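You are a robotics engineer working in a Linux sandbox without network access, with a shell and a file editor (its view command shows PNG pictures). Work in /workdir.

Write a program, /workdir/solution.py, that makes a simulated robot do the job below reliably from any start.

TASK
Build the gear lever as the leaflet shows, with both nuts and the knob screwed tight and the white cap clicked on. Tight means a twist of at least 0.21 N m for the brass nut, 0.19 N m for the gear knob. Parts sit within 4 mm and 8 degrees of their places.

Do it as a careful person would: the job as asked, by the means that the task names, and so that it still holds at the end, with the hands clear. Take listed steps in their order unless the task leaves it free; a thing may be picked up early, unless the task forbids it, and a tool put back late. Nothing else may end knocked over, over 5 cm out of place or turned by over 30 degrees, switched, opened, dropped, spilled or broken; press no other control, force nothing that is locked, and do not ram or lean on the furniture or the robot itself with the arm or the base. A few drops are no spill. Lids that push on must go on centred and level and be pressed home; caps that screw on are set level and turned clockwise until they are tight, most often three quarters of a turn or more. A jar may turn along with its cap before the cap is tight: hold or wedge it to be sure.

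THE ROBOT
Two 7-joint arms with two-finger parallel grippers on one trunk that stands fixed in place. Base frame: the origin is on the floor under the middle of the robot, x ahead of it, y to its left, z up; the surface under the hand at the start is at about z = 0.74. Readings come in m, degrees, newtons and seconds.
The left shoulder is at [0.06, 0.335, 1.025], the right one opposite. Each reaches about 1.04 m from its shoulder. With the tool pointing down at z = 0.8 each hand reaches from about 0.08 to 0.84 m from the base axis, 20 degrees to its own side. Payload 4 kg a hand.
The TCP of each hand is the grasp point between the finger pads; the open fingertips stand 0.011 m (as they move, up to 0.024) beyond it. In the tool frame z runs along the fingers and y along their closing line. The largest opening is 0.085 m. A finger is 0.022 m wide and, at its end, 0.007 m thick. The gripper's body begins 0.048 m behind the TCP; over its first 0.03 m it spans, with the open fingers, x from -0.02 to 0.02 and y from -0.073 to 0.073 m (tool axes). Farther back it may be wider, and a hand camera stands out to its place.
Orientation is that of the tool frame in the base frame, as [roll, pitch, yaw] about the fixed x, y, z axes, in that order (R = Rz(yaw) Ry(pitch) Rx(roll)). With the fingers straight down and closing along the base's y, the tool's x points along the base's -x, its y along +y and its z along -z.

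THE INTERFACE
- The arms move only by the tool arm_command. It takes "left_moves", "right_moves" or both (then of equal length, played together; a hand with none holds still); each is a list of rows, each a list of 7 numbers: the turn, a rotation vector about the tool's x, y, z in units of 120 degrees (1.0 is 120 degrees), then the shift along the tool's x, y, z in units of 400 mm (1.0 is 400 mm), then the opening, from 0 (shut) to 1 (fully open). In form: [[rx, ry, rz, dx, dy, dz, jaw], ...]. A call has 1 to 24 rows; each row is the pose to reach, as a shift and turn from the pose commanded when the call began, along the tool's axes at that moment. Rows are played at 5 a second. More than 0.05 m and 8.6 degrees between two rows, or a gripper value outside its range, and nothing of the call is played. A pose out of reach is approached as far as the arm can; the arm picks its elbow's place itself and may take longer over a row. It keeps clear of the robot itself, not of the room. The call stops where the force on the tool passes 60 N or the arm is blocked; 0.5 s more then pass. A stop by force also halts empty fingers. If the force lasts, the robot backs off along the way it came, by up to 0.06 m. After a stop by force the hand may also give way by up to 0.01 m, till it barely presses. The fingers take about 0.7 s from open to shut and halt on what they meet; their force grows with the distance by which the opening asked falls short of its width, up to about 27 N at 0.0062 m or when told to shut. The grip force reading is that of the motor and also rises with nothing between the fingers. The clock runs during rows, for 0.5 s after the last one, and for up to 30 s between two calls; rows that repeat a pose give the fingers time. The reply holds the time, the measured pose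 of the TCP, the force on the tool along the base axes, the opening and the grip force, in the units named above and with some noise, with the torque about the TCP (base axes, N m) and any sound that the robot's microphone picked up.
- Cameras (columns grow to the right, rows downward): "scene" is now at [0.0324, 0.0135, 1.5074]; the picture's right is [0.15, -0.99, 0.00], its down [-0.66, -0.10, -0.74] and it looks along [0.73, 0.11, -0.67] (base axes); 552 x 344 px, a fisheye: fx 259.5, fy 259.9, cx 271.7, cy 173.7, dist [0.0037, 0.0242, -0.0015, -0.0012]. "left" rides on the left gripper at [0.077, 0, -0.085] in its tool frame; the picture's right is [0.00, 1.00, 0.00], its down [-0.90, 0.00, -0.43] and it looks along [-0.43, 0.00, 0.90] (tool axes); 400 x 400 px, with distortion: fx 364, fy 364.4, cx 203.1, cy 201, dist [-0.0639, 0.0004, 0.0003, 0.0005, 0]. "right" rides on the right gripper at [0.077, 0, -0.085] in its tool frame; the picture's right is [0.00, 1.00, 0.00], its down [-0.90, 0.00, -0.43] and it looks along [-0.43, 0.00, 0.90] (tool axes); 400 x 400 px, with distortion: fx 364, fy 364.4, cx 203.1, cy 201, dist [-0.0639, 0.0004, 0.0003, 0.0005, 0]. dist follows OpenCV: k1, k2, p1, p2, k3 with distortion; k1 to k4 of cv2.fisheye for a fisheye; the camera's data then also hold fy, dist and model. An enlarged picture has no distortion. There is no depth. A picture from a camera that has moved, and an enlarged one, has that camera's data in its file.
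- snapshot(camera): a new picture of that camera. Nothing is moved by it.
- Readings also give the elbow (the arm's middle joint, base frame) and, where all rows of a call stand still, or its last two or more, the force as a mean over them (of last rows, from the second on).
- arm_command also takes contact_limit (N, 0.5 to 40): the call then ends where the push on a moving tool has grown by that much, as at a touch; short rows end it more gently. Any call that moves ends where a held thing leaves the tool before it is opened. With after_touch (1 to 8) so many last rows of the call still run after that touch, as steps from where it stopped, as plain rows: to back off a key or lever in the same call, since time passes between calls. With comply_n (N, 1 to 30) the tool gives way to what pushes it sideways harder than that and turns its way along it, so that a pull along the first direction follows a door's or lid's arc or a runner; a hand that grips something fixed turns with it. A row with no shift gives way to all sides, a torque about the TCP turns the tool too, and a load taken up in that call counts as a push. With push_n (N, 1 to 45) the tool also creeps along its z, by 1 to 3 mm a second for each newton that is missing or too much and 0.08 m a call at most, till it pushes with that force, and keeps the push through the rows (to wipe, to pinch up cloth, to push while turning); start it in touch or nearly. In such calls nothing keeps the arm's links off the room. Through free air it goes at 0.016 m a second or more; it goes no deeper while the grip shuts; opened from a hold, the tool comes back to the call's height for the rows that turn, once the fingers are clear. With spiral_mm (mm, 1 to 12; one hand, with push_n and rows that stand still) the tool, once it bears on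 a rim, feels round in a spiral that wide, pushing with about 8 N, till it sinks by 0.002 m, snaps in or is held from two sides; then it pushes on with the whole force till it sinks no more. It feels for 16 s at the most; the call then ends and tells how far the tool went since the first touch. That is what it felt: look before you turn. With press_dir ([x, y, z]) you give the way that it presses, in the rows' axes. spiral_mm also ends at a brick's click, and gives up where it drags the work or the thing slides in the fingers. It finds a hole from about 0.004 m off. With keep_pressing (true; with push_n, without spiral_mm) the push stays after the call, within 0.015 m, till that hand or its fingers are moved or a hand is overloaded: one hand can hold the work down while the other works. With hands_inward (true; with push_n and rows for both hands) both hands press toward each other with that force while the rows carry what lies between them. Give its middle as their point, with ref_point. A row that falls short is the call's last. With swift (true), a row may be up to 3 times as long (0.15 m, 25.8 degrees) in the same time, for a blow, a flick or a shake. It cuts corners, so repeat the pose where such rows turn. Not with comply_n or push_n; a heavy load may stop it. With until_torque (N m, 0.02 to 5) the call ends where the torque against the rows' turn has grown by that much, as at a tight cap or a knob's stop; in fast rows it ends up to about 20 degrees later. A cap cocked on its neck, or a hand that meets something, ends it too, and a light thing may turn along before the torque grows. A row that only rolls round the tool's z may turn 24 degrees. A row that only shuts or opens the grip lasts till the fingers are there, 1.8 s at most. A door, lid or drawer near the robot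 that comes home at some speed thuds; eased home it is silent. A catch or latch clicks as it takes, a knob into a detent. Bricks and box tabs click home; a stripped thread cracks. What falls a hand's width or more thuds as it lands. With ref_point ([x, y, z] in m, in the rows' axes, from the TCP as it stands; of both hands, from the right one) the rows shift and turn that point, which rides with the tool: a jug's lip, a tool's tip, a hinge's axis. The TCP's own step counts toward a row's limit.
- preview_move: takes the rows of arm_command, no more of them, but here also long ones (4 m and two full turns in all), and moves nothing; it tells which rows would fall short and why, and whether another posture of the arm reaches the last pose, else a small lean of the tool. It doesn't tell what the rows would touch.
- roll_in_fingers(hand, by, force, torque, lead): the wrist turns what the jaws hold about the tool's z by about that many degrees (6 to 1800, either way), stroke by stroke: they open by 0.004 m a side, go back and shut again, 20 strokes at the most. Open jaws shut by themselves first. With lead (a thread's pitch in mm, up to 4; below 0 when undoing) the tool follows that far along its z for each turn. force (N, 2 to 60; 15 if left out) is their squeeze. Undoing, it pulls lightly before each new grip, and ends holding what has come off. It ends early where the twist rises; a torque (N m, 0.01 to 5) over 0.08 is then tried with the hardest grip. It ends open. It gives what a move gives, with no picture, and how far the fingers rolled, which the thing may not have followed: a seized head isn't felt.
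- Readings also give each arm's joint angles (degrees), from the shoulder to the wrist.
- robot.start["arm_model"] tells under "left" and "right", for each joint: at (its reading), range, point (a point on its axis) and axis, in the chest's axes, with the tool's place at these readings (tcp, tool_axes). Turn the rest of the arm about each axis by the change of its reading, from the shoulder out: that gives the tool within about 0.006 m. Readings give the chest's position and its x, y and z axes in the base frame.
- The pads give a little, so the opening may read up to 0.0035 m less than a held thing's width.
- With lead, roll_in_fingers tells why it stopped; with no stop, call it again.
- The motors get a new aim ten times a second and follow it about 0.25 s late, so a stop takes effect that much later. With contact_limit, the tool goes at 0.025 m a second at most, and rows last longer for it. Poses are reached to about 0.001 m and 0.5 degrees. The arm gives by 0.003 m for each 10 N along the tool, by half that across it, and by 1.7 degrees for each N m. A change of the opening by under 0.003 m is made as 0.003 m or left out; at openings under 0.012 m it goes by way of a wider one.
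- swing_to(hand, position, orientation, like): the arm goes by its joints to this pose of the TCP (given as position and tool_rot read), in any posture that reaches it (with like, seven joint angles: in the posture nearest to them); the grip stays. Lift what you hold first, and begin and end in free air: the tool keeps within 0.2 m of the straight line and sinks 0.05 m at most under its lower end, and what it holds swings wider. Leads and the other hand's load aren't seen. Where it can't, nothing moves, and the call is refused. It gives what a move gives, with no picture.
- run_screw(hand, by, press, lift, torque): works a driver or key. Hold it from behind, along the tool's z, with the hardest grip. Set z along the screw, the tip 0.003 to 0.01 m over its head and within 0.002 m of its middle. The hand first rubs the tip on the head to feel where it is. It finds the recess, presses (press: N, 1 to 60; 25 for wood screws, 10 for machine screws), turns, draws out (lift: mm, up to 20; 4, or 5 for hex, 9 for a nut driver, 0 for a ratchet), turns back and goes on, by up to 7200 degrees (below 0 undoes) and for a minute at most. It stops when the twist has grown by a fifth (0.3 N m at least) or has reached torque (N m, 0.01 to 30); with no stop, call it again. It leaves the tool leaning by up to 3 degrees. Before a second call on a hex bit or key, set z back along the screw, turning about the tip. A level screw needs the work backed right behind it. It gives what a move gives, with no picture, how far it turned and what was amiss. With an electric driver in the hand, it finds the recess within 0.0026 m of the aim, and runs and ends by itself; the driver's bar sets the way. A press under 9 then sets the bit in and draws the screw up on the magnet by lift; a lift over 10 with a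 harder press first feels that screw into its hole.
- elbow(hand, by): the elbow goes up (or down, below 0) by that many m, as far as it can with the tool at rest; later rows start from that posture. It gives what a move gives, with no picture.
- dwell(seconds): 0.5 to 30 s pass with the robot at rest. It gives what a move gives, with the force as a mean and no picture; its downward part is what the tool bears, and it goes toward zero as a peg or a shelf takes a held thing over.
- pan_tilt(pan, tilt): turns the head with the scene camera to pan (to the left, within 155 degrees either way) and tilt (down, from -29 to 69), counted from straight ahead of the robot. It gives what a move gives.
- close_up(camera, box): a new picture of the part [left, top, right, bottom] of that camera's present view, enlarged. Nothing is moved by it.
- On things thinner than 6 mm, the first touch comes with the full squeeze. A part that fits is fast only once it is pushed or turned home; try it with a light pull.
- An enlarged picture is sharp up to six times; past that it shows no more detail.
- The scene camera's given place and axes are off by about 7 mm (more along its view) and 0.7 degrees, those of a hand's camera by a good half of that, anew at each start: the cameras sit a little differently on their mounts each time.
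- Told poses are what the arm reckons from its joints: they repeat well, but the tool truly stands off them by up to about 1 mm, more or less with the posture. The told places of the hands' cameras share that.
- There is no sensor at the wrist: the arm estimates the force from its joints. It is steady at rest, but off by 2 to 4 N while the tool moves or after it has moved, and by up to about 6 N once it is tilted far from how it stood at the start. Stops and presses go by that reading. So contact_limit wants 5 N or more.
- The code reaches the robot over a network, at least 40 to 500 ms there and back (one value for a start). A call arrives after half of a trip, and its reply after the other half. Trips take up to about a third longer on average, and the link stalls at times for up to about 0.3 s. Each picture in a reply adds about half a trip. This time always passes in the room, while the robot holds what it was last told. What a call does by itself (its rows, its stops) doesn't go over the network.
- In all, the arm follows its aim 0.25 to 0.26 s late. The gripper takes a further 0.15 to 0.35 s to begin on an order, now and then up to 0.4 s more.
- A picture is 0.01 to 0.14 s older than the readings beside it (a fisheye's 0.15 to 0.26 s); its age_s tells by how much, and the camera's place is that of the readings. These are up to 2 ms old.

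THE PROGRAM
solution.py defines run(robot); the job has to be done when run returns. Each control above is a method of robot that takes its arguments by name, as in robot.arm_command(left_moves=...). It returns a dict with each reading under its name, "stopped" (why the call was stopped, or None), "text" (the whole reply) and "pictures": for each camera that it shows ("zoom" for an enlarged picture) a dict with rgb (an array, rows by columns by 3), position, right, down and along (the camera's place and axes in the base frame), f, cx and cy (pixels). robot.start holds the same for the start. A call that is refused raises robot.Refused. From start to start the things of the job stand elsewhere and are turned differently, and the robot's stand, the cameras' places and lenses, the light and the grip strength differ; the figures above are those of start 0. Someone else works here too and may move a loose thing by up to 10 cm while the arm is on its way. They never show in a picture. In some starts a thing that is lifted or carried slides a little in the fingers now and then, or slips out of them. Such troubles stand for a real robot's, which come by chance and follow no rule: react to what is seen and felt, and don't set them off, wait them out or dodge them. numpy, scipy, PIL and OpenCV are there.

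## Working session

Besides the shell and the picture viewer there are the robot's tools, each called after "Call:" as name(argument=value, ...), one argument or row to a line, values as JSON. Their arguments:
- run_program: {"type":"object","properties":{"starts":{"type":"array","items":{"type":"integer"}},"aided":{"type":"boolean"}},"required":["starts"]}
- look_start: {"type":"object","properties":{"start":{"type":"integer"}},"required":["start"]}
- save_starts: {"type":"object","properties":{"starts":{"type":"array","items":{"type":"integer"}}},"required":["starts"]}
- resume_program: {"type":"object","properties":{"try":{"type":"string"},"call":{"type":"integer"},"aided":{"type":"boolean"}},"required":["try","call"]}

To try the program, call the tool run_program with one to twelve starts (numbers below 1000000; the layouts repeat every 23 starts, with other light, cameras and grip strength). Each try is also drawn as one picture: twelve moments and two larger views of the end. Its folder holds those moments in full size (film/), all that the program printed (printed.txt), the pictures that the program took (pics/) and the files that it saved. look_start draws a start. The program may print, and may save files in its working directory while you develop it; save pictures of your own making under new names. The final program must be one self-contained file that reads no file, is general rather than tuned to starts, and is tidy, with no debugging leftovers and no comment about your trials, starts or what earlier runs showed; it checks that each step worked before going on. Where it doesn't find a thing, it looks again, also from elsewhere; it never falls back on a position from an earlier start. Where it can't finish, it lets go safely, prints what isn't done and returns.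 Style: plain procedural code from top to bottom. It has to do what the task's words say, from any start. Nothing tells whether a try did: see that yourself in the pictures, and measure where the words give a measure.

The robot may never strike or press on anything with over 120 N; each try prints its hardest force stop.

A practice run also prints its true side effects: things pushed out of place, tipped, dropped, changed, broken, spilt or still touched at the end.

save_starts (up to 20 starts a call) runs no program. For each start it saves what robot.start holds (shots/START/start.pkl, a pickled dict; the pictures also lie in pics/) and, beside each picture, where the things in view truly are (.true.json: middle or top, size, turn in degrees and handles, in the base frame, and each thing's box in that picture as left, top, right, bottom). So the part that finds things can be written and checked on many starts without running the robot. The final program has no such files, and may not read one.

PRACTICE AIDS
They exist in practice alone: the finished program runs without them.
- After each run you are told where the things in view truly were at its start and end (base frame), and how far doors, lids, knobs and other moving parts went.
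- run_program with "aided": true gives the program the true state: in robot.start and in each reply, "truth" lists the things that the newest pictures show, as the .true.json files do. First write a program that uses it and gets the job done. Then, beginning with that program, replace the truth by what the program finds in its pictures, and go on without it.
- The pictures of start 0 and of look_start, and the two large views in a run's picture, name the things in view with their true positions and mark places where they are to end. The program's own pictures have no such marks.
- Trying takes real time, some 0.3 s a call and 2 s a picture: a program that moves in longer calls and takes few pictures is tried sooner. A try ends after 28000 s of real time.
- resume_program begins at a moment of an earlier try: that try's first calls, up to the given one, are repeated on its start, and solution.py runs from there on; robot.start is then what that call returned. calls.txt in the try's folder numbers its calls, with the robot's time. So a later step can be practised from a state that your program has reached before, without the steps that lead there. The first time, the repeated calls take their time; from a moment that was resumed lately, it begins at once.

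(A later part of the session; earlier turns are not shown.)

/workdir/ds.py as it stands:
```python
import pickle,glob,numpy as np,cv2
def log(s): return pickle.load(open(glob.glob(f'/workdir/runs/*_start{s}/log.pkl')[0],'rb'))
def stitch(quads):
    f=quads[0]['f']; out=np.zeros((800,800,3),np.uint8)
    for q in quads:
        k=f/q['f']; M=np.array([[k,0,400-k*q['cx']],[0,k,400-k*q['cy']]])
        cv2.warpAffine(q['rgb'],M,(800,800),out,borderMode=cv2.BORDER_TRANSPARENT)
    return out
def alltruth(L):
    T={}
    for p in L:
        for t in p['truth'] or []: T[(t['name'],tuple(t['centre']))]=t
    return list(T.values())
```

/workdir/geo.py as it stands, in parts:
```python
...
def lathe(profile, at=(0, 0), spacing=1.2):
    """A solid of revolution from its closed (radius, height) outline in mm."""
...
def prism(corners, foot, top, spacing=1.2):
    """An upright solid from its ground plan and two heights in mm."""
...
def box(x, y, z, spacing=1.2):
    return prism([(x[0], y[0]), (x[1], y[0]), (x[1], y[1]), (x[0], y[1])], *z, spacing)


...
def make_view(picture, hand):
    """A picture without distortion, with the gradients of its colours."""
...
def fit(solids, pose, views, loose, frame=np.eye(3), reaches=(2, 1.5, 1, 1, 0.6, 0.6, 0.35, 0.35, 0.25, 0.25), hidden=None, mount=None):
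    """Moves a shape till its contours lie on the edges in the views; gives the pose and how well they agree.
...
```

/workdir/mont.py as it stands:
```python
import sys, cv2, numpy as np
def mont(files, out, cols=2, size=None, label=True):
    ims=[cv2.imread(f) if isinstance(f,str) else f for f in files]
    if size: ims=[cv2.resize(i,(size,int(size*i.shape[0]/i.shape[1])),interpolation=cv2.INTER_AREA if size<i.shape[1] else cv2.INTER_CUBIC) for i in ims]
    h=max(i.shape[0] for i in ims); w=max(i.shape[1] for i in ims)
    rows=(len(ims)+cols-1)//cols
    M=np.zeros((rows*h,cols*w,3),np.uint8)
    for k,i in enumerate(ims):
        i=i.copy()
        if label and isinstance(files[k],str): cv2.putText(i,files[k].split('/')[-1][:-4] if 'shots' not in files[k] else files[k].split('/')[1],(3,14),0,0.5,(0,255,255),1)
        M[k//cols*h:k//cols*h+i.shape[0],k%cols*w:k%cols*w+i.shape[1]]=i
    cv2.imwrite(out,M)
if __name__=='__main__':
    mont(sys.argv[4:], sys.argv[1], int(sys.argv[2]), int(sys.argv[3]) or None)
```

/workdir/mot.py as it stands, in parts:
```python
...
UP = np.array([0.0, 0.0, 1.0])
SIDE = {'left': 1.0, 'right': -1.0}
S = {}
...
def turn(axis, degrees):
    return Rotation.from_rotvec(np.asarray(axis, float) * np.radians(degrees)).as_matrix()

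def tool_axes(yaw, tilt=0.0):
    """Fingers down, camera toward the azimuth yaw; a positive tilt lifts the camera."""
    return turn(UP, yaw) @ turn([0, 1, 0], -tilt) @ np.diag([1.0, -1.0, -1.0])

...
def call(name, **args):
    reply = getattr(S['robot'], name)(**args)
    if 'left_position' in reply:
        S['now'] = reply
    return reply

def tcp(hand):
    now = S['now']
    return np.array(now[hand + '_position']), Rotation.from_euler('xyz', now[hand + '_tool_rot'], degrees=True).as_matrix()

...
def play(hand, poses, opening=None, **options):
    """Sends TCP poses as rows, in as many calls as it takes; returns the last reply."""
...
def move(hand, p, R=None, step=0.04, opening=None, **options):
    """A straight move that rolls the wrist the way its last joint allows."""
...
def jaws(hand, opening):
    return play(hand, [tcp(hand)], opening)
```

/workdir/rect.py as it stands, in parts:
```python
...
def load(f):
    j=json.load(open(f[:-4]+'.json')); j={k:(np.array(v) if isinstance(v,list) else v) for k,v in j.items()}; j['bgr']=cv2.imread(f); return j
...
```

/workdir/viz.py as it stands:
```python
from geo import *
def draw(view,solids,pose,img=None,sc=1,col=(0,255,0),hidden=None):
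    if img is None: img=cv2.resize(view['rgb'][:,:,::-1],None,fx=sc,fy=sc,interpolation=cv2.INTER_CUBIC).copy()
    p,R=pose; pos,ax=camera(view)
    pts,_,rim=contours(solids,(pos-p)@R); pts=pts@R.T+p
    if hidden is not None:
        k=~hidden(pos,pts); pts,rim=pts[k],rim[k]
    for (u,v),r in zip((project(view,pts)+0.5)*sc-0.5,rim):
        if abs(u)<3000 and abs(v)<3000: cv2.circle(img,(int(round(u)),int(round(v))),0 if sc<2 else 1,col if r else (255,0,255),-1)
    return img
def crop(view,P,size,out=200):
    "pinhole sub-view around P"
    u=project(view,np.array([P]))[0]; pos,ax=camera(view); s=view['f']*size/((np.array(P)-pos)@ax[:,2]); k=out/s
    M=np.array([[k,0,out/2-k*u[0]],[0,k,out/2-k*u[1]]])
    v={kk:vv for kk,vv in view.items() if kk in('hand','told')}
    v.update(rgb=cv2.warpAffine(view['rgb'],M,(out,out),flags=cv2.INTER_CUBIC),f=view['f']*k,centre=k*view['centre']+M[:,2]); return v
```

View /tmp/m.png

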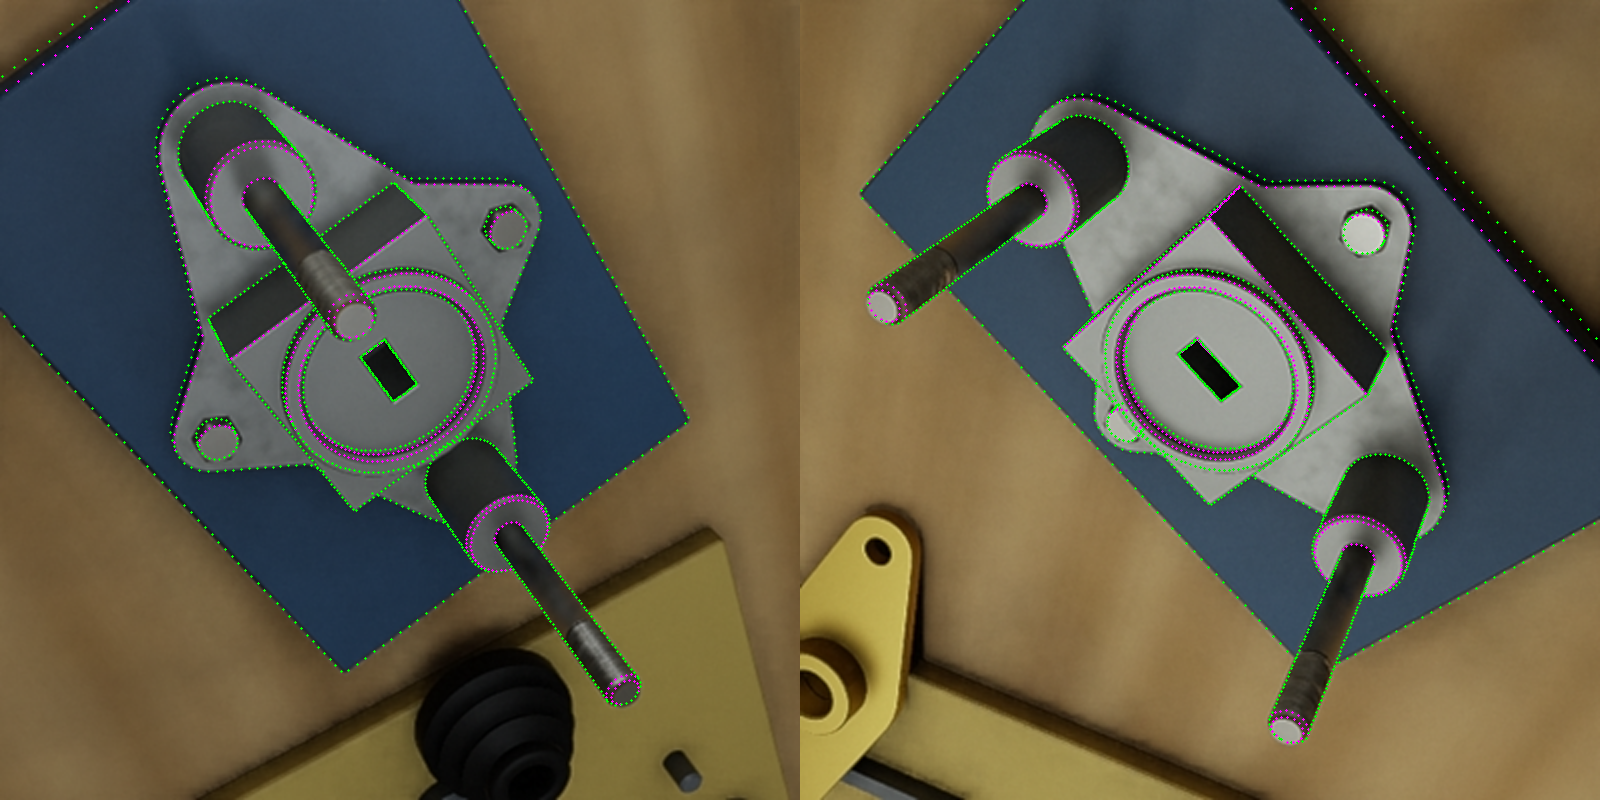

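```bash
cd /workdir && cat > shapes.py <<'E'
from geo import *


def arc(x, y, radius, first, last):
    return [(x + radius * np.cos(a), y + radius * np.sin(a)) for a in np.radians(np.linspace(first, last, 9))]


def doubled(half):
    """An outline from its half, by a half turn."""
    return np.r_[half, -np.array(half)]


def housing():
    solids = [box((-90, 90), (-60, 60), (0, 12), 3),
              prism(doubled(arc(54, 0, 15, -66, 66) + [(22.3, 29.6)] + arc(0, 42, 10, 38, 142) + [(-22.3, 29.6)]), 12, 16.7, 2),
              box((-25.9, 25.9), (-25.9, 25.9), (16.7, 38.7)),
              lathe([(20.3, 38.7), (24.35, 38.7), (24.35, 41.5), (21.5, 41.5), (20.3, 40.5)]),
              box((-7.3, 7.3), (-3.3, 3.3), (38.6, 38.71), 0.6)]
    for way in (-1, 1):
        solids.append(lathe([(0, 16.7), (10.9, 16.7), (10.9, 45.2), (10.1, 46), (3.95, 46), (3.95, 103.2), (3.15, 104), (0, 104)], (54 * way, 0)))
        solids.append(lathe([(0, 16.7), (4.6, 16.7), (4.6, 20.2), (0, 20.2)], (0, 42 * way)))
    return solids
E
python3 - <<'E'
from ds import *; from mot import *
for s in range(12):
    T=alltruth(log(s)); t=[t for t in T if t['name']=='lever housing'][0]
    c=np.array(t['centre']); u=turn(UP,t['yaw'])[:,0]
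    out=[]
    for h in SIDE:
        sh=np.array([0.06,0.335*SIDE[h],1.025])
        d=lambda p,z: np.linalg.norm(np.array([p[0],p[1],0.74+z+0.3095])-sh)
        out.append('%s knob %.3f cap %.3f lever %.3f nuts %.3f %.3f'%(h,d(c,0.21),d(c,0.235),d(c,0.20),d(c+0.054*u,0.135),d(c-0.054*u,0.135)))
    print(s,c[:2],t['yaw'],*out)
E
```

```text
0 [ 0.644 -0.009] -79.0 left knob 0.717 cap 0.726 lever 0.714 nuts 0.732 0.663 right knob 0.709 cap 0.717 lever 0.706 nuts 0.673 0.706
1 [ 0.691 -0.127] -31.0 left knob 0.816 cap 0.824 lever 0.814 nuts 0.851 0.746 right knob 0.705 cap 0.713 lever 0.701 nuts 0.719 0.650
2 [ 0.678 -0.061] 175.0 left knob 0.771 cap 0.779 lever 0.768 nuts 0.705 0.798 right knob 0.716 cap 0.724 lever 0.712 nuts 0.649 0.741
3 [0.645 0.041] -159.0 left knob 0.695 cap 0.704 lever 0.692 nuts 0.640 0.710 right knob 0.734 cap 0.742 lever 0.731 nuts 0.662 0.765
4 [ 0.629 -0.05 ] 151.0 left knob 0.726 cap 0.734 lever 0.723 nuts 0.653 0.758 right knob 0.678 cap 0.687 lever 0.675 nuts 0.628 0.687
5 [0.634 0.072] -24.0 left knob 0.674 cap 0.683 lever 0.670 nuts 0.704 0.599 right knob 0.742 cap 0.750 lever 0.739 nuts 0.750 0.696
6 [0.599 0.049] -12.0 left knob 0.654 cap 0.663 lever 0.650 nuts 0.681 0.581 right knob 0.702 cap 0.711 lever 0.699 nuts 0.717 0.647
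7 [ 0.602 -0.124] 103.0 left knob 0.748 cap 0.756 lever 0.745 nuts 0.687 0.771 right knob 0.627 cap 0.637 lever 0.623 nuts 0.613 0.598
8 [0.644 0.043] -17.0 left knob 0.694 cap 0.703 lever 0.690 nuts 0.724 0.621 right knob 0.734 cap 0.742 lever 0.731 nuts 0.749 0.681
9 [ 0.642 -0.086] -90.0 left knob 0.756 cap 0.764 lever 0.753 nuts 0.768 0.706 right knob 0.675 cap 0.684 lever 0.672 nuts 0.634 0.675
10 [ 0.609 -0.025] -168.0 left knob 0.697 cap 0.706 lever 0.694 nuts 0.640 0.714 right knob 0.673 cap 0.682 lever 0.669 nuts 0.601 0.701
11 [0.606 0.023] -12.0 left knob 0.671 cap 0.680 lever 0.668 nuts 0.699 0.599 right knob 0.694 cap 0.703 lever 0.690 nuts 0.710 0.636
```

```bash
cd /workdir && cat >> shapes.py <<'E'


def flipped(profile, height):
    return [(r, height - z) for r, z in profile]


def make_shapes():
    seat = [(9, 0), (19, 0), (20, 1), (20, 16), (19, 17), (16.3, 17), (15.2, 15.8), (14.2, 11.7), (12.2, 8), (9, 4.8)]
    ball = [(15 * np.sin(a), 39.5 - 15 * np.cos(a)) for a in np.radians(np.linspace(20, 157, 13))]
    return {
        'housing': housing(),
        'cream seat': [lathe(seat)],
        'lever': [box((-7, 7), (-3, 3), (0, 26), 0.7), lathe([(0, 25.4)] + ball + [(5.8, 138), (5, 138.5), (5, 151.2), (4.2, 152), (0, 152)])],
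        'blue seat': [lathe(flipped(seat, 17))],
        'cushion': [lathe([(8, 0), (18, 0), (19, 1), (19, 8), (18, 9), (8, 9), (6.5, 7.5), (6.5, 1.5)])],
        'spacer': [lathe([(5.3, 0), (7.4, 0), (8, 0.6), (8, 36.4), (7.4, 37), (5.3, 37), (4.5, 36.2), (4.5, 0.8)])],
        'plate': [prism(doubled(arc(54, 0, 12, -75, 75) + arc(0, 0, 26, 75, 105)), 0, 6), lathe([(9, 6), (15, 6), (15, 17), (9, 17)])]
                 + [lathe([(4.7, 5.9), (4.75, 5.9), (4.75, 6.01), (4.7, 6.01)], (x, 0)) for x in (-54, 54)],
        'nut': [lathe([(5, 0), (9, 0), (9, 4), (13.3, 4), (14, 4.7), (14, 14.3), (13.3, 15), (5, 15), (4.3, 14.3), (4.3, 0.7)])],
        'boot': [lathe([(15.5, 0), (23, 0), (24, 1), (24, 9), (18.5, 12.4), (21.3, 16), (14.8, 20), (17.2, 23.5), (10.5, 27), (11, 28), (11, 31), (10, 32),
                        (6.8, 32), (6.8, 20), (15.5, 11)])],
        'collar': [lathe([(6.5, 0), (10, 0), (10, 12), (16.4, 12), (17, 12.6), (17, 15.4), (16.4, 16), (6.5, 16)])],
        'spring': [lathe([(6.7, 0), (8.5, 0), (8.5, 18), (6.7, 18)])],
        'knob': [lathe([(5.3, 0), (12, 0), (13, 1), (14.5, 6), (19.3, 14), (21.5, 20), (21.5, 26), (20, 30), (17.3, 33.5), (15.5, 34), (6, 34), (6, 39), (5, 40),
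                        (0, 40), (0, 15), (5.3, 15)])],
        'cap': [lathe([(7.3, 0), (15, 0), (15, 9.7), (13.7, 11), (0, 11), (0, 6.5), (6.2, 6.5), (6.2, 1.1)])]}
E
cat > dv.py <<'E'
import mot, time, pickle, numpy as np
from shapes import *
from viz import *
NAMES={'lever housing':'housing','gear lever':'lever','cream ball seat':'cream seat','blue ball seat':'blue seat','rubber cushion':'cushion','cover plate':'plate','cover spacer':'spacer','lever boot':'boot','reverse collar':'collar','collar spring':'spring','brass nut':'nut','gear knob':'knob','gate cap':'cap'}
SH=make_shapes()
def init(robot):
    S.update(robot=robot,now=robot.start,jaw={h:min(1.0,robot.start[h+'_width']/0.085) for h in SIDE},mount={h:np.zeros(6) for h in SIDE})
def truths(r):
    T={}
    for t in r.get('truth',[]): T.setdefault(NAMES.get(t['name'],t['name']),[]).append(t)
    return T
def snap(h):
    r=call('snapshot',camera=h); return r['pictures'][h], truths(r)
def st(h):
    r=S['now']; return '%s %s F%s w%.4f g%.1f %s'%(r[h+'_position'],r[h+'_tool_rot'],r[h+'_contact_force'],r[h+'_width'],r[h+'_gripper_force'],r['stopped'] or '')
def look(h,P,size):
    p,R=tcp(h); c=p+R@[0.077,0,-0.085]; A=R@np.array([[0,1,0],[-0.9026,0,-0.4305],[-0.4305,0,0.9026]]).T
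    x,y,z=(np.array(P)-c)@A; x/=z; y/=z
    k=1-0.0639*(x*x+y*y); s=min(200,364*size/z/2)
    u=np.clip(200+364*x*k,s,400-s); v=np.clip(200+364*y*k,s,400-s)
    r=call('close_up',camera=h,box=[int(u-s),int(v-s),int(u+s),int(v+s)]); S['truth']=truths(r)
    return make_view(r['pictures']['zoom'],h)
def campose(target,dist,R):
    along=R@np.array([-0.4305,0,0.9026]); c=np.array(target)-along*dist
    return c-R@np.array([0.077,0,-0.085])
def tip(w): return -0.0324+np.sqrt(0.05715**2-(w/2-0.0052)**2)
def calibrate(h,pose):
    c=pose[0]+[0,0,0.05]; sg=SIDE[h]; V=[]
    az=np.degrees(np.arctan2(c[1]-0.335*sg,c[0]-0.06))
    for roll,lean,dist in ((0,35,0.22),(-100*sg,20,0.27),(100*sg,20,0.27),(0,50,0.4)):
        R2=tool_axes(az,lean)@turn(UP,roll)
        move(h,campose(c,dist,R2),R2); V.append(look(h,c,0.19))
    pose,sc=fit(SH['housing'],pose,V,(10,10,0.02,0.01,0.01,5),reaches=(4,3,3,2,2,1.5,1,1,.6,.6,.4,.3,.3),mount=h)
    print('cal',h,pose[0].round(4),round(sc,2),(S['mount'][h]*1000).round(1))
    return pose
def save(name,img): cv2.imwrite(name+'.png',img)
E
cat > solution.py <<'E'
import sys
sys.path.insert(0,'/workdir')
from dv import *
def tr(name): return [(t['centre'],t['yaw'],t['tilt'],t['foot_top_z']) for t in S['truth'].get(name,[])]
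def pick(h,name,p,yaw,w,tipz,toolyaw):
    R=tool_axes(toolyaw); g=np.array(p)+[0,0,tipz+tip(w)]
    move(h,[g[0],g[1],1.0],R,opening=w+0.02); move(h,g+[0,0,0.05],R)
    move(h,g,R,step=0.02); jaws(h,0); print(name,'grip',st(h))
    move(h,[g[0],g[1],1.08 if name=='lever' else 1.0],R,step=0.03)
    rel=(R.T@(np.array(p)-g),R.T@turn(UP,yaw))
    P,Q=tcp(h); pose=(P+Q@rel[0],Q@rel[1]); c=pose[0]+pose[1][:,2]*(0.02 if name=='lever' else 0.008)
    v=look(h,c,{'plate':0.15,'lever':0.06}.get(name,0.07))
    pose2,sc=fit(SH[name],pose,[v],(2,0.3,0.3,1,1,5),frame=Q)
    print(' inhand',(Q.T@(pose2[0]-pose[0])*1000).round(2),Rotation.from_matrix(pose2[1]@pose[1].T).as_rotvec(degrees=True).round(1),round(sc,2))
    save('h_'+name.replace(' ',''),draw(v,SH[name],pose2,sc=1))
    return (Q.T@(pose2[0]-P),Q.T@pose2[1]),rel
def run(robot):
    init(robot); T=truths(robot.start); h='left'
    t=T['housing'][0]; H=calibrate(h,(np.array([*t['centre'][:2],0.74]),turn(UP,t['yaw'])))
    hy=np.degrees(np.arctan2(H[1][1,0],H[1][0,0])); print(t,hy)
    pickle.dump((H,S['mount'],T),open('/workdir/state.pkl','wb'))
    def foot(t): return [*t['centre'][:2],t['foot_top_z'][0]]
    def put(name,rel,target,toolyaw,above,down,w,**o):
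        R=tool_axes(toolyaw); g=target-R@rel[0]
        move(h,[g[0],g[1],tcp(h)[0][2]],R); move(h,g+[0,0,above],R); print(' above',st(h))
        move(h,g+[0,0,down],R,step=0.005,contact_limit=8); print(' down %.1f'%((tcp(h)[0][2]-g[2])*1000),st(h))
        return g
    def leave(name,w):
        r=jaws(h,w+0.012); print(' open',r['text'][-200:] if 'sound' in r['text'].lower() else '')
        p,R=tcp(h); move(h,[p[0],p[1],1.0],R,step=0.03); v=look(h,H[0]+[0,0,0.08],0.2); print(' truth',tr(name))
    rel,_=pick(h,'cream seat',foot(T['cream seat'][0]),0,0.04,0.006,0)
    put('cream seat',rel,H[0]+[0,0,0.039],hy,0.012,-0.004,0.04); leave('cream seat',0.04)
    t=T['lever'][0]
    rel,rel0=pick(h,'lever',foot(t),t['yaw'],0.0116,0.122,t['yaw']+90)
    x=rel[1][:,0]; dy=np.degrees(np.arctan2(-x[1],x[0])); print('lever yaw in hand',dy)
    ty=hy-dy; ty=(ty+90)%180-90
    g=put('lever',rel,H[0]+[0,0,0.0165],ty,0.045,-0.004,0.012)
    if tcp(h)[0][2]-g[2]>0.005:
        r=play(h,[tcp(h)]*2,push_n=10,spiral_mm=4); print(r['text'][:600])
    leave('lever',0.012)
    for name,w,z,tz,stop in (('blue seat',0.04,0.056,0.008,0.038),('cushion',0.038,0.073,0.002,0.028)):
        rel,_=pick(h,name,foot(T[name][0]),0,w,tz,0)
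        put(name,rel,H[0]+[0,0,z],hy,0.175-z,stop,w); leave(name,w)
    for t,way in zip(T['spacer'],(-1,1)):
        rel,_=pick(h,'spacer',foot(t),0,0.016,0.02,60)
        put('spacer',rel,H[0]+H[1]@[0.054*way,0,0.046],hy+(0 if way<0 else 0),0.066,-0.003,0.016); leave('spacer',0.016)
E
python3 -c "
import ast;ast.parse(open('/workdir/solution.py').read())
from dv import *
print({k:sum(len(s['edges']) for s in v) for k,v in SH.items()})"
```

```text
{'housing': 2534, 'cream seat': 801, 'lever': 1120, 'blue seat': 801, 'cushion': 536, 'spacer': 258, 'plate': 1094, 'nut': 474, 'boot': 1196, 'collar': 520, 'spring': 158, 'knob': 947, 'cap': 329}
```

Call:
run_program(
  starts=[5],
  aided=true,
)

```text
start 5: the program ran to its end; ended at 154 s after 82 calls; force stops 0; side effects: none; picture: runs/007_start5/film.png
truly, at the start (base frame, m): lever housing middle [0.634, 0.072, 0.792], turned -24.0 degrees; gear lever middle [0.718, 0.414, 0.826], turned -93.0 degrees; cream ball seat middle [0.566, 0.267, 0.759], turned -93.0 degrees; blue ball seat middle [0.638, 0.442, 0.759], turned -75.0 degrees; rubber cushion middle [0.573, 0.417, 0.754], turned -93.0 degrees; cover plate middle [0.708, 0.297, 0.766], turned -93.0 degrees; cover spacer middle [0.601, 0.36, 0.768], turned 49.0 degrees; cover spacer middle [0.645, 0.377, 0.768], turned -77.0 degrees; lever boot middle [0.64, -0.158, 0.766], turned -134.0 degrees; reverse collar middle [0.706, -0.212, 0.758], turned -7.0 degrees; brass nut middle [0.597, -0.086, 0.757], turned 61.0 degrees; gear knob middle [0.744, -0.103, 0.77], turned 42.0 degrees; first yellow parts board middle [0.64, 0.338, 0.755], turned -93.0 degrees; folded work t-shirt middle [0.687, -0.494, 0.769], turned -89.0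 degrees; folded work t-shirt middle [0.704, -0.489, 0.749], turned -91.0 degrees
truly, at the end (base frame, m): lever housing middle [0.634, 0.072, 0.792], turned -24.0 degrees; gear lever middle [0.634, 0.072, 0.832], turned -25.0 degrees; cream ball seat middle [0.634, 0.072, 0.787], turned -117.0 degrees; blue ball seat middle [0.634, 0.072, 0.804], turned -99.0 degrees; rubber cushion middle [0.635, 0.073, 0.817], turned -110.0 degrees; cover plate middle [0.708, 0.297, 0.766], turned -93.0 degrees; cover spacer middle [0.585, 0.093, 0.803], turned -35.0 degrees; cover spacer middle [0.684, 0.051, 0.803], turned -158.0 degrees; lever boot middle [0.64, -0.158, 0.766], turned -134.0 degrees; reverse collar middle [0.706, -0.212, 0.758], turned -7.0 degrees; brass nut middle [0.597, -0.086, 0.757], turned 61.0 degrees; gear knob middle [0.744, -0.103, 0.77], turned 42.0 degrees; gear lever leaflet middle [0.928, -0.036, 0.873], turned -88.0 degrees; second yellow parts board middle [0.652, -0.194, 0.751], turned -94.0 degrees; folded work t-shirt middle [0.687, -0.494, 0.769], turned -89.0 degrees; first yellow parts board middle [0.64, 0.338, 0.755], turned -93.0 degrees
9, 0.8074] [180.0, 0.0, -24.0] F[-1.1, 0.1, 3.4] w0.0401 g35.5 
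 open 
 truth [([0.635, 0.072, 0.787], -117.0, 0, [0.778, 0.795])]
lever grip [0.7187, 0.4144, 0.8966] [-180.0, 0.0, -2.7] F[-1.0, 0.2, -0.4] w0.0116 g35.7 
 inhand [-0.2   0.19 -0.05] [0.4 0.1 0.7] 0.64
lever yaw in hand -89.30834773683272
 above [0.6338, 0.0722, 0.9485] [-179.7, 0.0, 65.4] F[1.2, 0.5, -2.2] w0.0116 g35.5 
 down -0.2 [0.6345, 0.0723, 0.903] [-179.9, 0.0, 65.4] F[-0.4, 0.6, 4.4] w0.0116 g35.9 
 open 
 truth [([0.634, 0.072, 0.832], -25.0, 0, [0.756, 0.908])]
blue seat grip [0.6383, 0.4419, 0.7812] [-180.0, 0.0, 0.1] F[-0.4, 0.9, 0.6] w0.0401 g35.5 
 inhand [-0.31  0.19 -0.44] [ 0.2  0.3 -0. ] 0.67
 above [0.6352, 0.073, 0.9459] [-179.6, -0.1, -23.7] F[-0.5, -0.5, 0.9] w0.0401 g35.9 
 down 37.5 [0.6341, 0.0714, 0.8639] [-179.7, 0.0, -24.2] F[0.4, -0.3, 1.7] w0.0401 g35.4 
 open 
 truth [([0.634, 0.072, 0.804], -99.0, 0, [0.795, 0.812])]
cushion grip [0.5737, 0.4172, 0.7752] [-180.0, -0.4, 0.0] F[-0.3, -0.5, -0.6] w0.0364 g35.0 
 inhand [-1.56  0.47 -0.16] [0.  1.2 0. ] 0.48
 above [0.6356, 0.0721, 0.9402] [-179.8, -0.3, -23.7] F[0.8, 0.8, -0.4] w0.0364 g35.2 
 down 80.0 [0.6363, 0.0721, 0.9179] [-179.9, -0.2, -23.7] F[1.4, 1.6, 1.7] w0.0364 g35.6 stopped in row 6 (left hand): the force on the tool changed by as much as was asked; the commanded pose now lies on the row's line, as far along as the tool got
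 open 
 truth [([0.635, 0.073, 0.817], -110.0, 0, [0.812, 0.821])]
spacer grip [0.6013, 0.3599, 0.7946] [179.8, 0.3, 59.9] F[0.2, 0.5, -0.3] w0.0160 g36.0 
 inhand [-0.65  0.15 -0.08] [ 0.7  0.4 -0. ] 0.64
 above [0.585, 0.0934, 0.8972] [-179.8, 0.0, -23.8] F[-0.5, 1.3, 0.0] w0.0160 g35.4 
 down -1.2 [0.5847, 0.0936, 0.8294] [179.7, -0.1, -24.3] F[-0.4, 0.9, 3.9] w0.0160 g35.5 
 open 
 truth [([0.585, 0.093, 0.803], -35.0, 0, [0.785, 0.822]), ([0.645, 0.377, 0.768], -77.0, 0, [0.75, 0.787])]
spacer grip [0.6445, 0.3772, 0.7938] [179.9, 0.2, 60.2] F[1.0, -0.4, -0.3] w0.0160 g35.9 
 inhand [-1.39  0.51 -0.13] [ 0.7  0.1 -0. ] 0.62
 above [0.6848, 0.0499, 0.8963] [-179.9, -0.1, -24.2] F[-0.8, -0.6, -1.5] w0.0160 g35.5 
 down 36.4 [0.6841, 0.0505, 0.867] [-179.9, 0.0, -24.2] F[-1.3, 1.4, -2.2] w0.0160 g35.9 stopped in row 8 (left hand): the force on the tool changed by as much as was asked; the commanded pose now lies on the row's line, as far along as the tool got
 open 
 truth [([0.585, 0.093, 0.803], -35.0, 0, [0.785, 0.822]), ([0.684, 0.051, 0.803], -158.0, 0, [0.785, 0.822])]
```

```bash
cd /workdir/runs/007_start5 && head -8 printed.txt; python3 ../../mont.py /tmp/m.png 3 400 h_*.png; ls film; tail -30 calls.txt | cut -c1-200
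```

```text
cal left [0.6341 0.0719 0.74  ] 0.63 [-2.1  1.1 14.4 -1.6  0.1 -4.3]
{'name': 'lever housing', 'centre': [0.634, 0.072, 0.792], 'size': [0.18, 0.12, 0.104], 'yaw': -24.0, 'tilt': 0, 'foot_top_z': [0.74, 0.844]} -23.95354846031044
cream seat grip [0.5663, 0.2677, 0.7795] [180.0, 0.0, 0.2] F[0.9, 1.3, 0.0] w0.0401 g35.8 
 inhand [-0.46  0.08 -0.32] [-0.1  0.2  0. ] 0.51
 above [0.6344, 0.0719, 0.8199] [179.9, 0.0, -24.0] F[-0.1, -0.8, -0.9] w0.0401 g35.3 
 down -0.1 [0.635, 0.0719, 0.8074] [180.0, 0.0, -24.0] F[-1.1, 0.1, 3.4] w0.0401 g35.5 
 open 
 truth [([0.635, 0.072, 0.787], -117.0, 0, [0.778, 0.795])]
00_0s.png
01_14s.png
02_26s.png
03_38s.png
04_56s.png
05_67s.png
06_87s.png
07_98s.png
08_110s.png
09_123s.png
10_140s.png
11_154s.png
53 104.0 s arm_command
54 105.2 s arm_command
55 107.2 s arm_command
56 108.4 s arm_command
57 109.9 s arm_command
58 110.1 s close_up
59 113.2 s arm_command
60 114.9 s arm_command
61 116.4 s arm_command
62 117.8 s arm_command
63 120.1 s arm_command
64 120.2 s close_up
65 123.4 s arm_command
66 124.9 s arm_command
67 128.6 s arm_command
68 129.8 s arm_command
69 131.9 s arm_command
70 132.0 s close_up
71 135.3 s arm_command
72 137.0 s arm_command
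73 138.5 s arm_command
74 140.0 s arm_command
75 142.2 s arm_command
76 142.4 s close_up
77 145.8 s arm_command
78 147.6 s arm_command
79 150.0 s arm_command
80 151.2 s arm_command
81 153.8 s arm_command
82 153.9 s close_up
```

View /tmp/m.png

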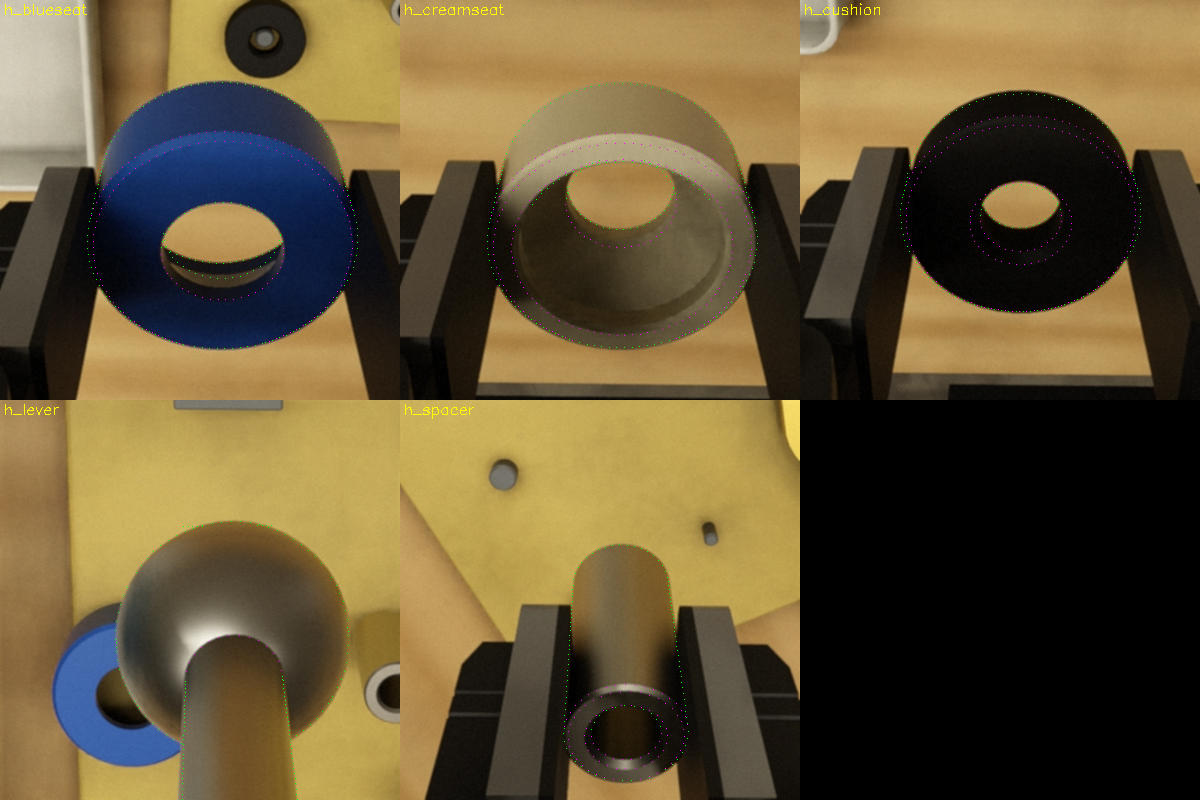

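View /workdir/runs/007_start5/film.png

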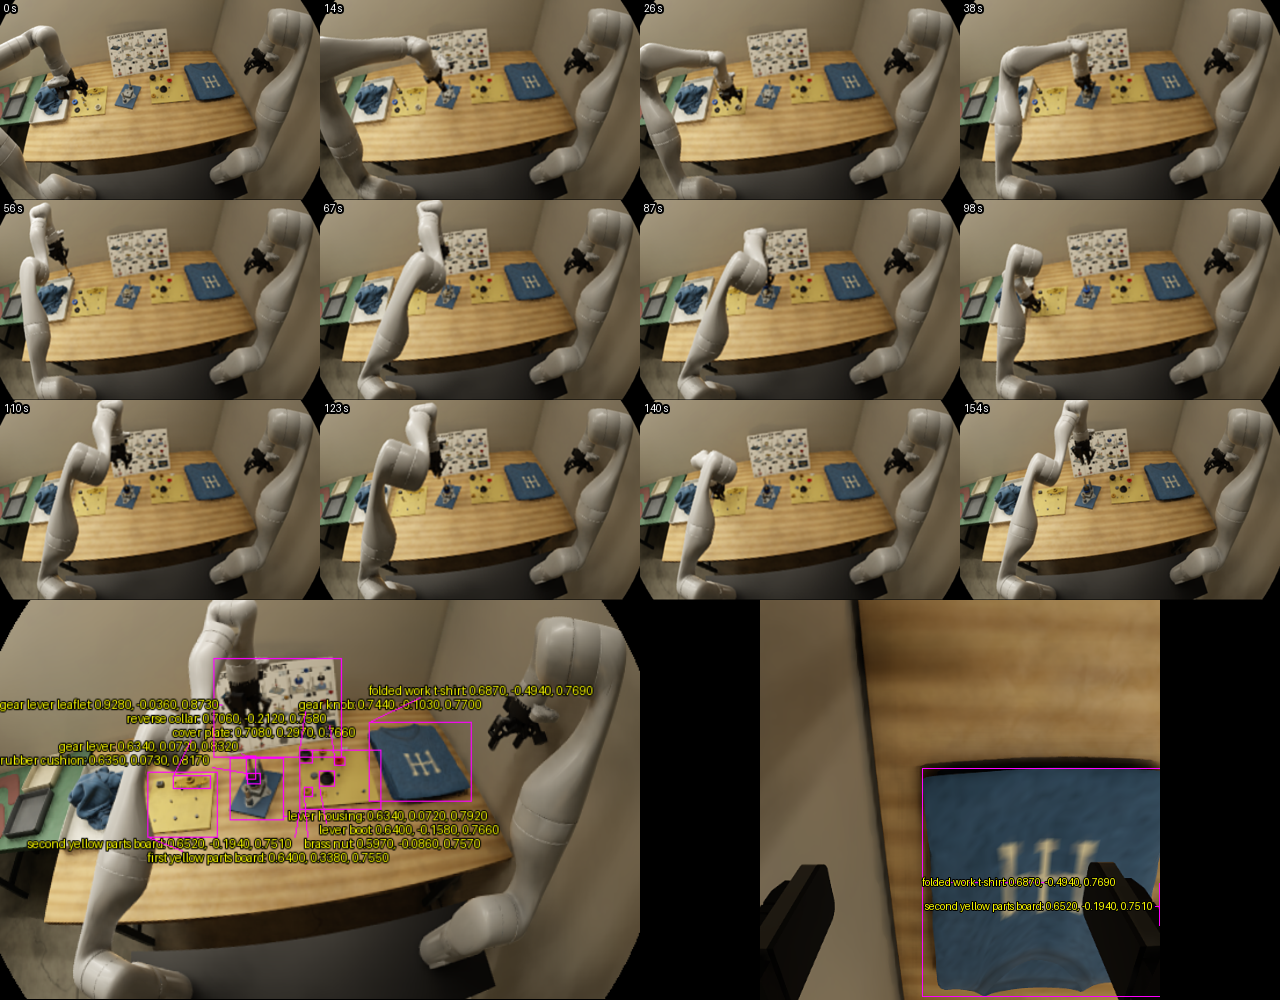

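```bash
cd /workdir
python3 - <<'E'
import re
s=open('/workdir/shapes.py').read()
s=s.replace('16.7','16').replace('38.7','38').replace('41.5','41').replace('40.5','40').replace('38.6','37.9').replace('38.71','38.01').replace('(10.9, 45.2), (10.1, 46), (3.95, 46)','(10.9, 44.2), (10.1, 45), (3.95, 45)').replace('20.2','19.8').replace('(37.9, 381)','(37.9, 38.01)')
open('/workdir/shapes.py','w').write(s)
E
sed -n 13,24p shapes.py
cat > solution.py <<'E'
import sys
sys.path.insert(0,'/workdir')
from dv import *
def tr(name): return [(t['centre'],t['yaw'],t['tilt'],t['foot_top_z']) for t in S['truth'].get(name,[])]
def foot(t): return [*t['centre'][:2],t['foot_top_z'][0]]
def pick(h,name,p,yaw,w,tipz,toolyaw,grip=0,lift=1.0,fitit=True):
    R=tool_axes(toolyaw); g=np.array(p)+[0,0,tipz+tip(w)]
    move(h,[g[0],g[1],0.98],R,opening=w+0.02); move(h,g+[0,0,0.05],R)
    move(h,g,R,step=0.02); jaws(h,grip); print(name,'grip',st(h)); P,Q=tcp(h)
    rel=(Q.T@(np.array(p)-P),Q.T@turn(UP,yaw))
    move(h,[g[0],g[1],lift],R,step=0.03)
    if not fitit: return rel
    P,Q=tcp(h); pose=(P+Q@rel[0],Q@rel[1]); c=pose[0]+pose[1][:,2]*0.012
    v=look(h,c,{'plate':0.15}.get(name,0.07))
    pose2,sc=fit(SH[name],pose,[v],(2,0.3,0.3,1,1,5),frame=Q)
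    print(' inhand',(Q.T@(pose2[0]-pose[0])*1000).round(2),Rotation.from_matrix(pose2[1]@pose[1].T).as_rotvec(degrees=True).round(1),round(sc,2))
    save('h_'+name.replace(' ',''),draw(v,SH[name],pose2,sc=1))
    return (Q.T@(pose2[0]-P),Q.T@pose2[1])
def run(robot):
    init(robot); H,S['mount'],T=pickle.load(open('/workdir/state.pkl','rb')); h='left'
    hy=np.degrees(np.arctan2(H[1][1,0],H[1][0,0]))
    def put(name,rel,target,toolyaw,above,down,w,**o):
        R=tool_axes(toolyaw); g=target-R@rel[0]
        move(h,[g[0],g[1],tcp(h)[0][2]],R); move(h,g+[0,0,above],R); print(' above',st(h))
        move(h,g+[0,0,down],R,step=0.005,contact_limit=10); print(' down %.1f'%((tcp(h)[0][2]-g[2])*1000),st(h)[:110])
        return g
    def leave(name,w):
        r=jaws(h,w+0.012)
        p,R=tcp(h); move(h,[p[0],p[1],1.02],R,step=0.03); v=look(h,H[0]+[0,0,0.1],0.2); print(' truth',tr(name))
    def rest(hh): move(hh,[0.5,0.36*SIDE[hh],1.02],tool_axes(0))
    def bring(name,t,w,tipz,grip=0):
        rest('left'); rel=pick('right',name,foot(t),0,w,tipz,0,grip=grip,lift=0.9,fitit=False); R=tool_axes(0); p=np.array([0.5,-0.02,0.74]); g=p-R@rel[0]
        move('right',g+[0,0,0.1],R); move('right',g+[0,0,0.001],R,step=0.02); jaws('right',w+0.015); move('right',g+[0,0,0.15],R); rest('right'); return p
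    move('right',[0.55,-0.2,1.05],tool_axes(0,25)); _,T2=snap('right'); T.update({k:v for k,v in T2.items() if k in('nut','spring','cap','boot','collar','knob')}); print({k:[foot(t) for t in T[k]] for k in T2}); rest('right')
    pickle.dump((H,S['mount'],T),open('/workdir/state2.pkl','wb'))
    t=T['plate'][0]; rel=pick(h,'plate',foot(t),t['yaw'],0.03,0.008,t['yaw']+0)
    x=rel[1][:,0]; dy=np.degrees(np.arctan2(-x[1],x[0])); ty=(hy-dy+90)%180-90; print(dy,ty)
    put('plate',rel,H[0]+[0,0,0.082],ty,0.095,-0.003,0.03); leave('plate',0.03)
    for t,way in zip(T['nut'],(-1,1)):
        p=bring('nut',t,0.028,0.005)
        rel=pick(h,'nut',p,0,0.028,0.005,0)
        g=put('nut',rel,H[0]+H[1]@[0.054*way,0,0.088],hy if way<0 else hy,0.022,-0.003,0.028)
        r=call('roll_in_fingers',hand=h,by=1440,force=20,torque=0.3,lead=1.25); print(r['text'][:330],'| z %.1f'%((tcp(h)[0][2]-g[2])*1000),st(h)); 
        leave('nut',0.028)
E
```

```text
def housing():
    solids = [box((-90, 90), (-60, 60), (0, 12), 3),
              prism(doubled(arc(54, 0, 15, -66, 66) + [(22.3, 29.6)] + arc(0, 42, 10, 38, 142) + [(-22.3, 29.6)]), 12, 16, 2),
              box((-25.9, 25.9), (-25.9, 25.9), (16, 38)),
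              lathe([(20.3, 38), (24.35, 38), (24.35, 41), (21.5, 41), (20.3, 40)]),
              box((-7.3, 7.3), (-3.3, 3.3), (37.9, 38.01), 0.6)]
    for way in (-1, 1):
        solids.append(lathe([(0, 16), (10.9, 16), (10.9, 44.2), (10.1, 45), (3.95, 45), (3.95, 103.2), (3.15, 104), (0, 104)], (54 * way, 0)))
        solids.append(lathe([(0, 16), (4.6, 16), (4.6, 19.8), (0, 19.8)], (0, 42 * way)))
    return solids
```

Call:
resume_program(
  try="007_start5",
  call=82,
  aided=true,
)

```text
start 5: the program crashed; ended at 161 s after 3 calls; force stops 0; side effects: none; picture: runs/008_start5/film.png
truly, at the start (base frame, m): lever housing middle [0.634, 0.072, 0.792], turned -24.0 degrees; gear lever middle [0.718, 0.414, 0.826], turned -93.0 degrees; cream ball seat middle [0.566, 0.267, 0.759], turned -93.0 degrees; blue ball seat middle [0.638, 0.442, 0.759], turned -75.0 degrees; rubber cushion middle [0.573, 0.417, 0.754], turned -93.0 degrees; cover plate middle [0.708, 0.297, 0.766], turned -93.0 degrees; cover spacer middle [0.601, 0.36, 0.768], turned 49.0 degrees; cover spacer middle [0.645, 0.377, 0.768], turned -77.0 degrees; lever boot middle [0.64, -0.158, 0.766], turned -134.0 degrees; reverse collar middle [0.706, -0.212, 0.758], turned -7.0 degrees; brass nut middle [0.597, -0.086, 0.757], turned 61.0 degrees; gear knob middle [0.744, -0.103, 0.77], turned 42.0 degrees; first yellow parts board middle [0.64, 0.338, 0.755], turned -93.0 degrees; folded work t-shirt middle [0.687, -0.494, 0.769], turned -89.0 degrees; folded work t-shirt middle [0.704, -0.489, 0.749], turned -91.0 degrees
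truly, at the end (base frame, m): lever housing middle [0.634, 0.072, 0.792], turned -24.0 degrees; gear lever middle [0.634, 0.072, 0.832], turned -25.0 degrees; cream ball seat middle [0.634, 0.072, 0.787], turned -117.0 degrees; blue ball seat middle [0.634, 0.072, 0.804], turned -99.0 degrees; rubber cushion middle [0.635, 0.073, 0.817], turned -110.0 degrees; cover plate middle [0.708, 0.297, 0.766], turned -93.0 degrees; cover spacer middle [0.585, 0.093, 0.803], turned -35.0 degrees; cover spacer middle [0.684, 0.051, 0.803], turned -158.0 degrees; lever boot middle [0.64, -0.158, 0.766], turned -134.0 degrees; reverse collar middle [0.706, -0.212, 0.758], turned -7.0 degrees; collar spring middle [0.577, -0.137, 0.759], turned 163.0 degrees; brass nut middle [0.763, -0.169, 0.757], turned -153.0 degrees; brass nut middle [0.597, -0.086, 0.757], turned 61.0 degrees; gear knob middle [0.744, -0.103, 0.77], turned 42.0 degrees; gate cap middle [0.769, -0.248, 0.753], turned -82.0 degrees; gear lever leaflet middle [0.928, -0.036, 0.873], turned -88.0 degrees
Traceback (most recent call last):
  File "solution.py", line 34, in run
    move('right',[0.55,-0.2,1.05],tool_axes(0,25)); _,T2=snap('right'); T.update({k:v for k,v in T2.items() if k in('nut','spring','cap','boot','collar','knob')}); print({k:[foot(t) for t in T[k]] for k in T2}); rest('right')
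                                                                                                                                                                                               ~^^^
KeyError: 'gear lever leaflet'
```

```bash
cd /workdir && sed -i "s/ print({k:\[foot(t) for t in T\[k\]\] for k in T2});//" solution.py && grep -c "for k in T2})" solution.py
```

```text
0
```

Call:
resume_program(
  try="007_start5",
  call=82,
  aided=true,
)

```text
start 5: the program ran to its end; ended at 313 s after 64 calls; force stops 0; side effects: none; picture: runs/009_start5/film.png
truly, at the start (base frame, m): lever housing middle [0.634, 0.072, 0.792], turned -24.0 degrees; gear lever middle [0.718, 0.414, 0.826], turned -93.0 degrees; cream ball seat middle [0.566, 0.267, 0.759], turned -93.0 degrees; blue ball seat middle [0.638, 0.442, 0.759], turned -75.0 degrees; rubber cushion middle [0.573, 0.417, 0.754], turned -93.0 degrees; cover plate middle [0.708, 0.297, 0.766], turned -93.0 degrees; cover spacer middle [0.601, 0.36, 0.768], turned 49.0 degrees; cover spacer middle [0.645, 0.377, 0.768], turned -77.0 degrees; lever boot middle [0.64, -0.158, 0.766], turned -134.0 degrees; reverse collar middle [0.706, -0.212, 0.758], turned -7.0 degrees; brass nut middle [0.597, -0.086, 0.757], turned 61.0 degrees; gear knob middle [0.744, -0.103, 0.77], turned 42.0 degrees; first yellow parts board middle [0.64, 0.338, 0.755], turned -93.0 degrees; folded work t-shirt middle [0.687, -0.494, 0.769], turned -89.0 degrees; folded work t-shirt middle [0.704, -0.489, 0.749], turned -91.0 degrees
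truly, at the end (base frame, m): lever housing middle [0.634, 0.072, 0.792], turned -24.0 degrees; gear lever middle [0.635, 0.072, 0.832], turned -24.0 degrees; cream ball seat middle [0.635, 0.072, 0.787], turned -121.0 degrees; blue ball seat middle [0.634, 0.072, 0.804], turned -101.0 degrees; rubber cushion middle [0.635, 0.072, 0.817], turned -112.0 degrees; cover plate middle [0.634, 0.073, 0.83], turned -24.0 degrees; cover spacer middle [0.684, 0.051, 0.803], turned -158.0 degrees; lever boot middle [0.64, -0.158, 0.766], turned -134.0 degrees; reverse collar middle [0.706, -0.212, 0.758], turned -7.0 degrees; brass nut middle [0.585, 0.094, 0.843], turned -7.0 degrees; brass nut middle [0.684, 0.05, 0.842], turned -45.0 degrees; gear knob middle [0.744, -0.103, 0.77], turned 42.0 degrees; gear lever leaflet middle [0.928, -0.036, 0.873], turned -88.0 degrees; folded work t-shirt middle [0.687, -0.494, 0.769], turned -89.0 degrees; second yellow parts board middle [0.652, -0.194, 0.751], turned -94.0 degrees; folded work t-shirt middle [0.704, -0.489, 0.749], turned -91.0 degrees
plate grip [0.7081, 0.2968, 0.7898] [179.8, -0.2, -93.2] F[0.5, 1.6, 0.1] w0.0299 g35.5 
 inhand [-0.63 -0.27 -0.12] [ 0.2  0.4 -0.4] 0.56
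-0.21107961678781365 -23.74246884352263
 above [0.6351, 0.0711, 0.9484] [-179.9, -0.1, -23.5] F[0.5, 0.8, -1.8] w0.0299 g36.0 
 down 6.0 [0.6348, 0.0714, 0.8597] [-179.8, 0.0, -23.6] F[1.1, -0.5, -1.9] w0.0299 g35.3 stopped in row 21 (left hand): 
 truth [([0.634, 0.072, 0.83], -23.0, 0, [0.822, 0.839])]
nut grip [0.7628, -0.1687, 0.7784] [180.0, 0.0, 0.3] F[0.7, -0.5, 0.5] w0.0279 g36.3 
nut grip [0.5002, -0.0203, 0.7696] [179.7, 0.0, 0.1] F[0.5, -0.4, 1.5] w0.0279 g35.8 
 inhand [-1.3   0.43 -0.16] [0.6 1.  0.1] 0.41
 above [0.585, 0.0937, 0.8786] [179.8, 0.0, -24.3] F[-1.0, 0.7, -2.4] w0.0279 g36.3 
 down 16.7 [0.5861, 0.0933, 0.8741] [179.8, -0.3, -24.3] F[0.1, 0.3, 0.0] w0.0279 g36.0 stopped in row 4 (left hand): the
time_s: 252.0
left_position: [0.5816, 0.0872, 0.8738]
left_tool_rot: [179.6, -0.5, -141.0]
left_contact_force: [0.7, 0.0, 1.1]
left_mean force: [0.87, -0.04, 1.62]
left_torque: [-0.04, 0.23, 0.01]
left_width: 0.0
left_gripper_force: 28.6
left_joint angles: [19.3, 45.5, -10.5, 71.3, 7.9, 64.4, 110.8]
left_elbow: [0.3439, 0.2362,  | z 16.4 [0.5816, 0.0872, 0.8738] [179.6, -0.5, -141.0] F[0.7, 0.0, 1.1] w0.0000 g28.6 the grip shut on nothing
 truth [([0.585, 0.094, 0.843], -7.0, 0, [0.835, 0.85]), ([0.597, -0.086, 0.757], 61.0, 0, [0.75, 0.765])]
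nut grip [0.5976, -0.0862, 0.7801] [179.9, -0.1, 0.2] F[-0.4, -2.2, 0.5] w0.0279 g35.6 
nut grip [0.5006, -0.02, 0.7692] [179.9, -0.1, 0.1] F[1.6, 1.3, -0.8] w0.0279 g35.8 
 inhand [-1.92  0.01 -0.29] [-0.2  1.3  0.1] 0.44
 above [0.6858, 0.0494, 0.8784] [180.0, 0.0, -24.0] F[1.2, 0.8, -1.1] w0.0279 g36.0 
 down 7.2 [0.6849, 0.05, 0.8641] [-179.9, 0.1, -23.9] F[0.9, -0.2, 1.6] w0.0279 g35.8 stopped in row 6 (left hand): the 
time_s: 309.9
left_position: [0.6847, 0.0478, 0.8643]
left_tool_rot: [179.6, 1.5, -106.0]
left_contact_force: [7.2, -2.7, -0.7]
left_mean force: [5.53, -1.63, -0.73]
left_torque: [-0.17, 0.39, 0.11]
left_width: 0.0411
left_gripper_force: 0.0
left_joint angles: [23.8, 63.7, -4.3, 33.4, 5.3, 83.6, 79.7]
left_elbow: [0.407, 0.1829, | z 7.4 [0.6847, 0.0478, 0.8643] [179.6, 1.5, -106.0] F[7.2, -2.7, -0.7] w0.0411 g0.0 the twist at the wrist rose to the torque asked for
 truth [([0.585, 0.094, 0.843], -7.0, 0, [0.835, 0.85]), ([0.684, 0.05, 0.842], -45.0, 0, [0.835, 0.85])]
```

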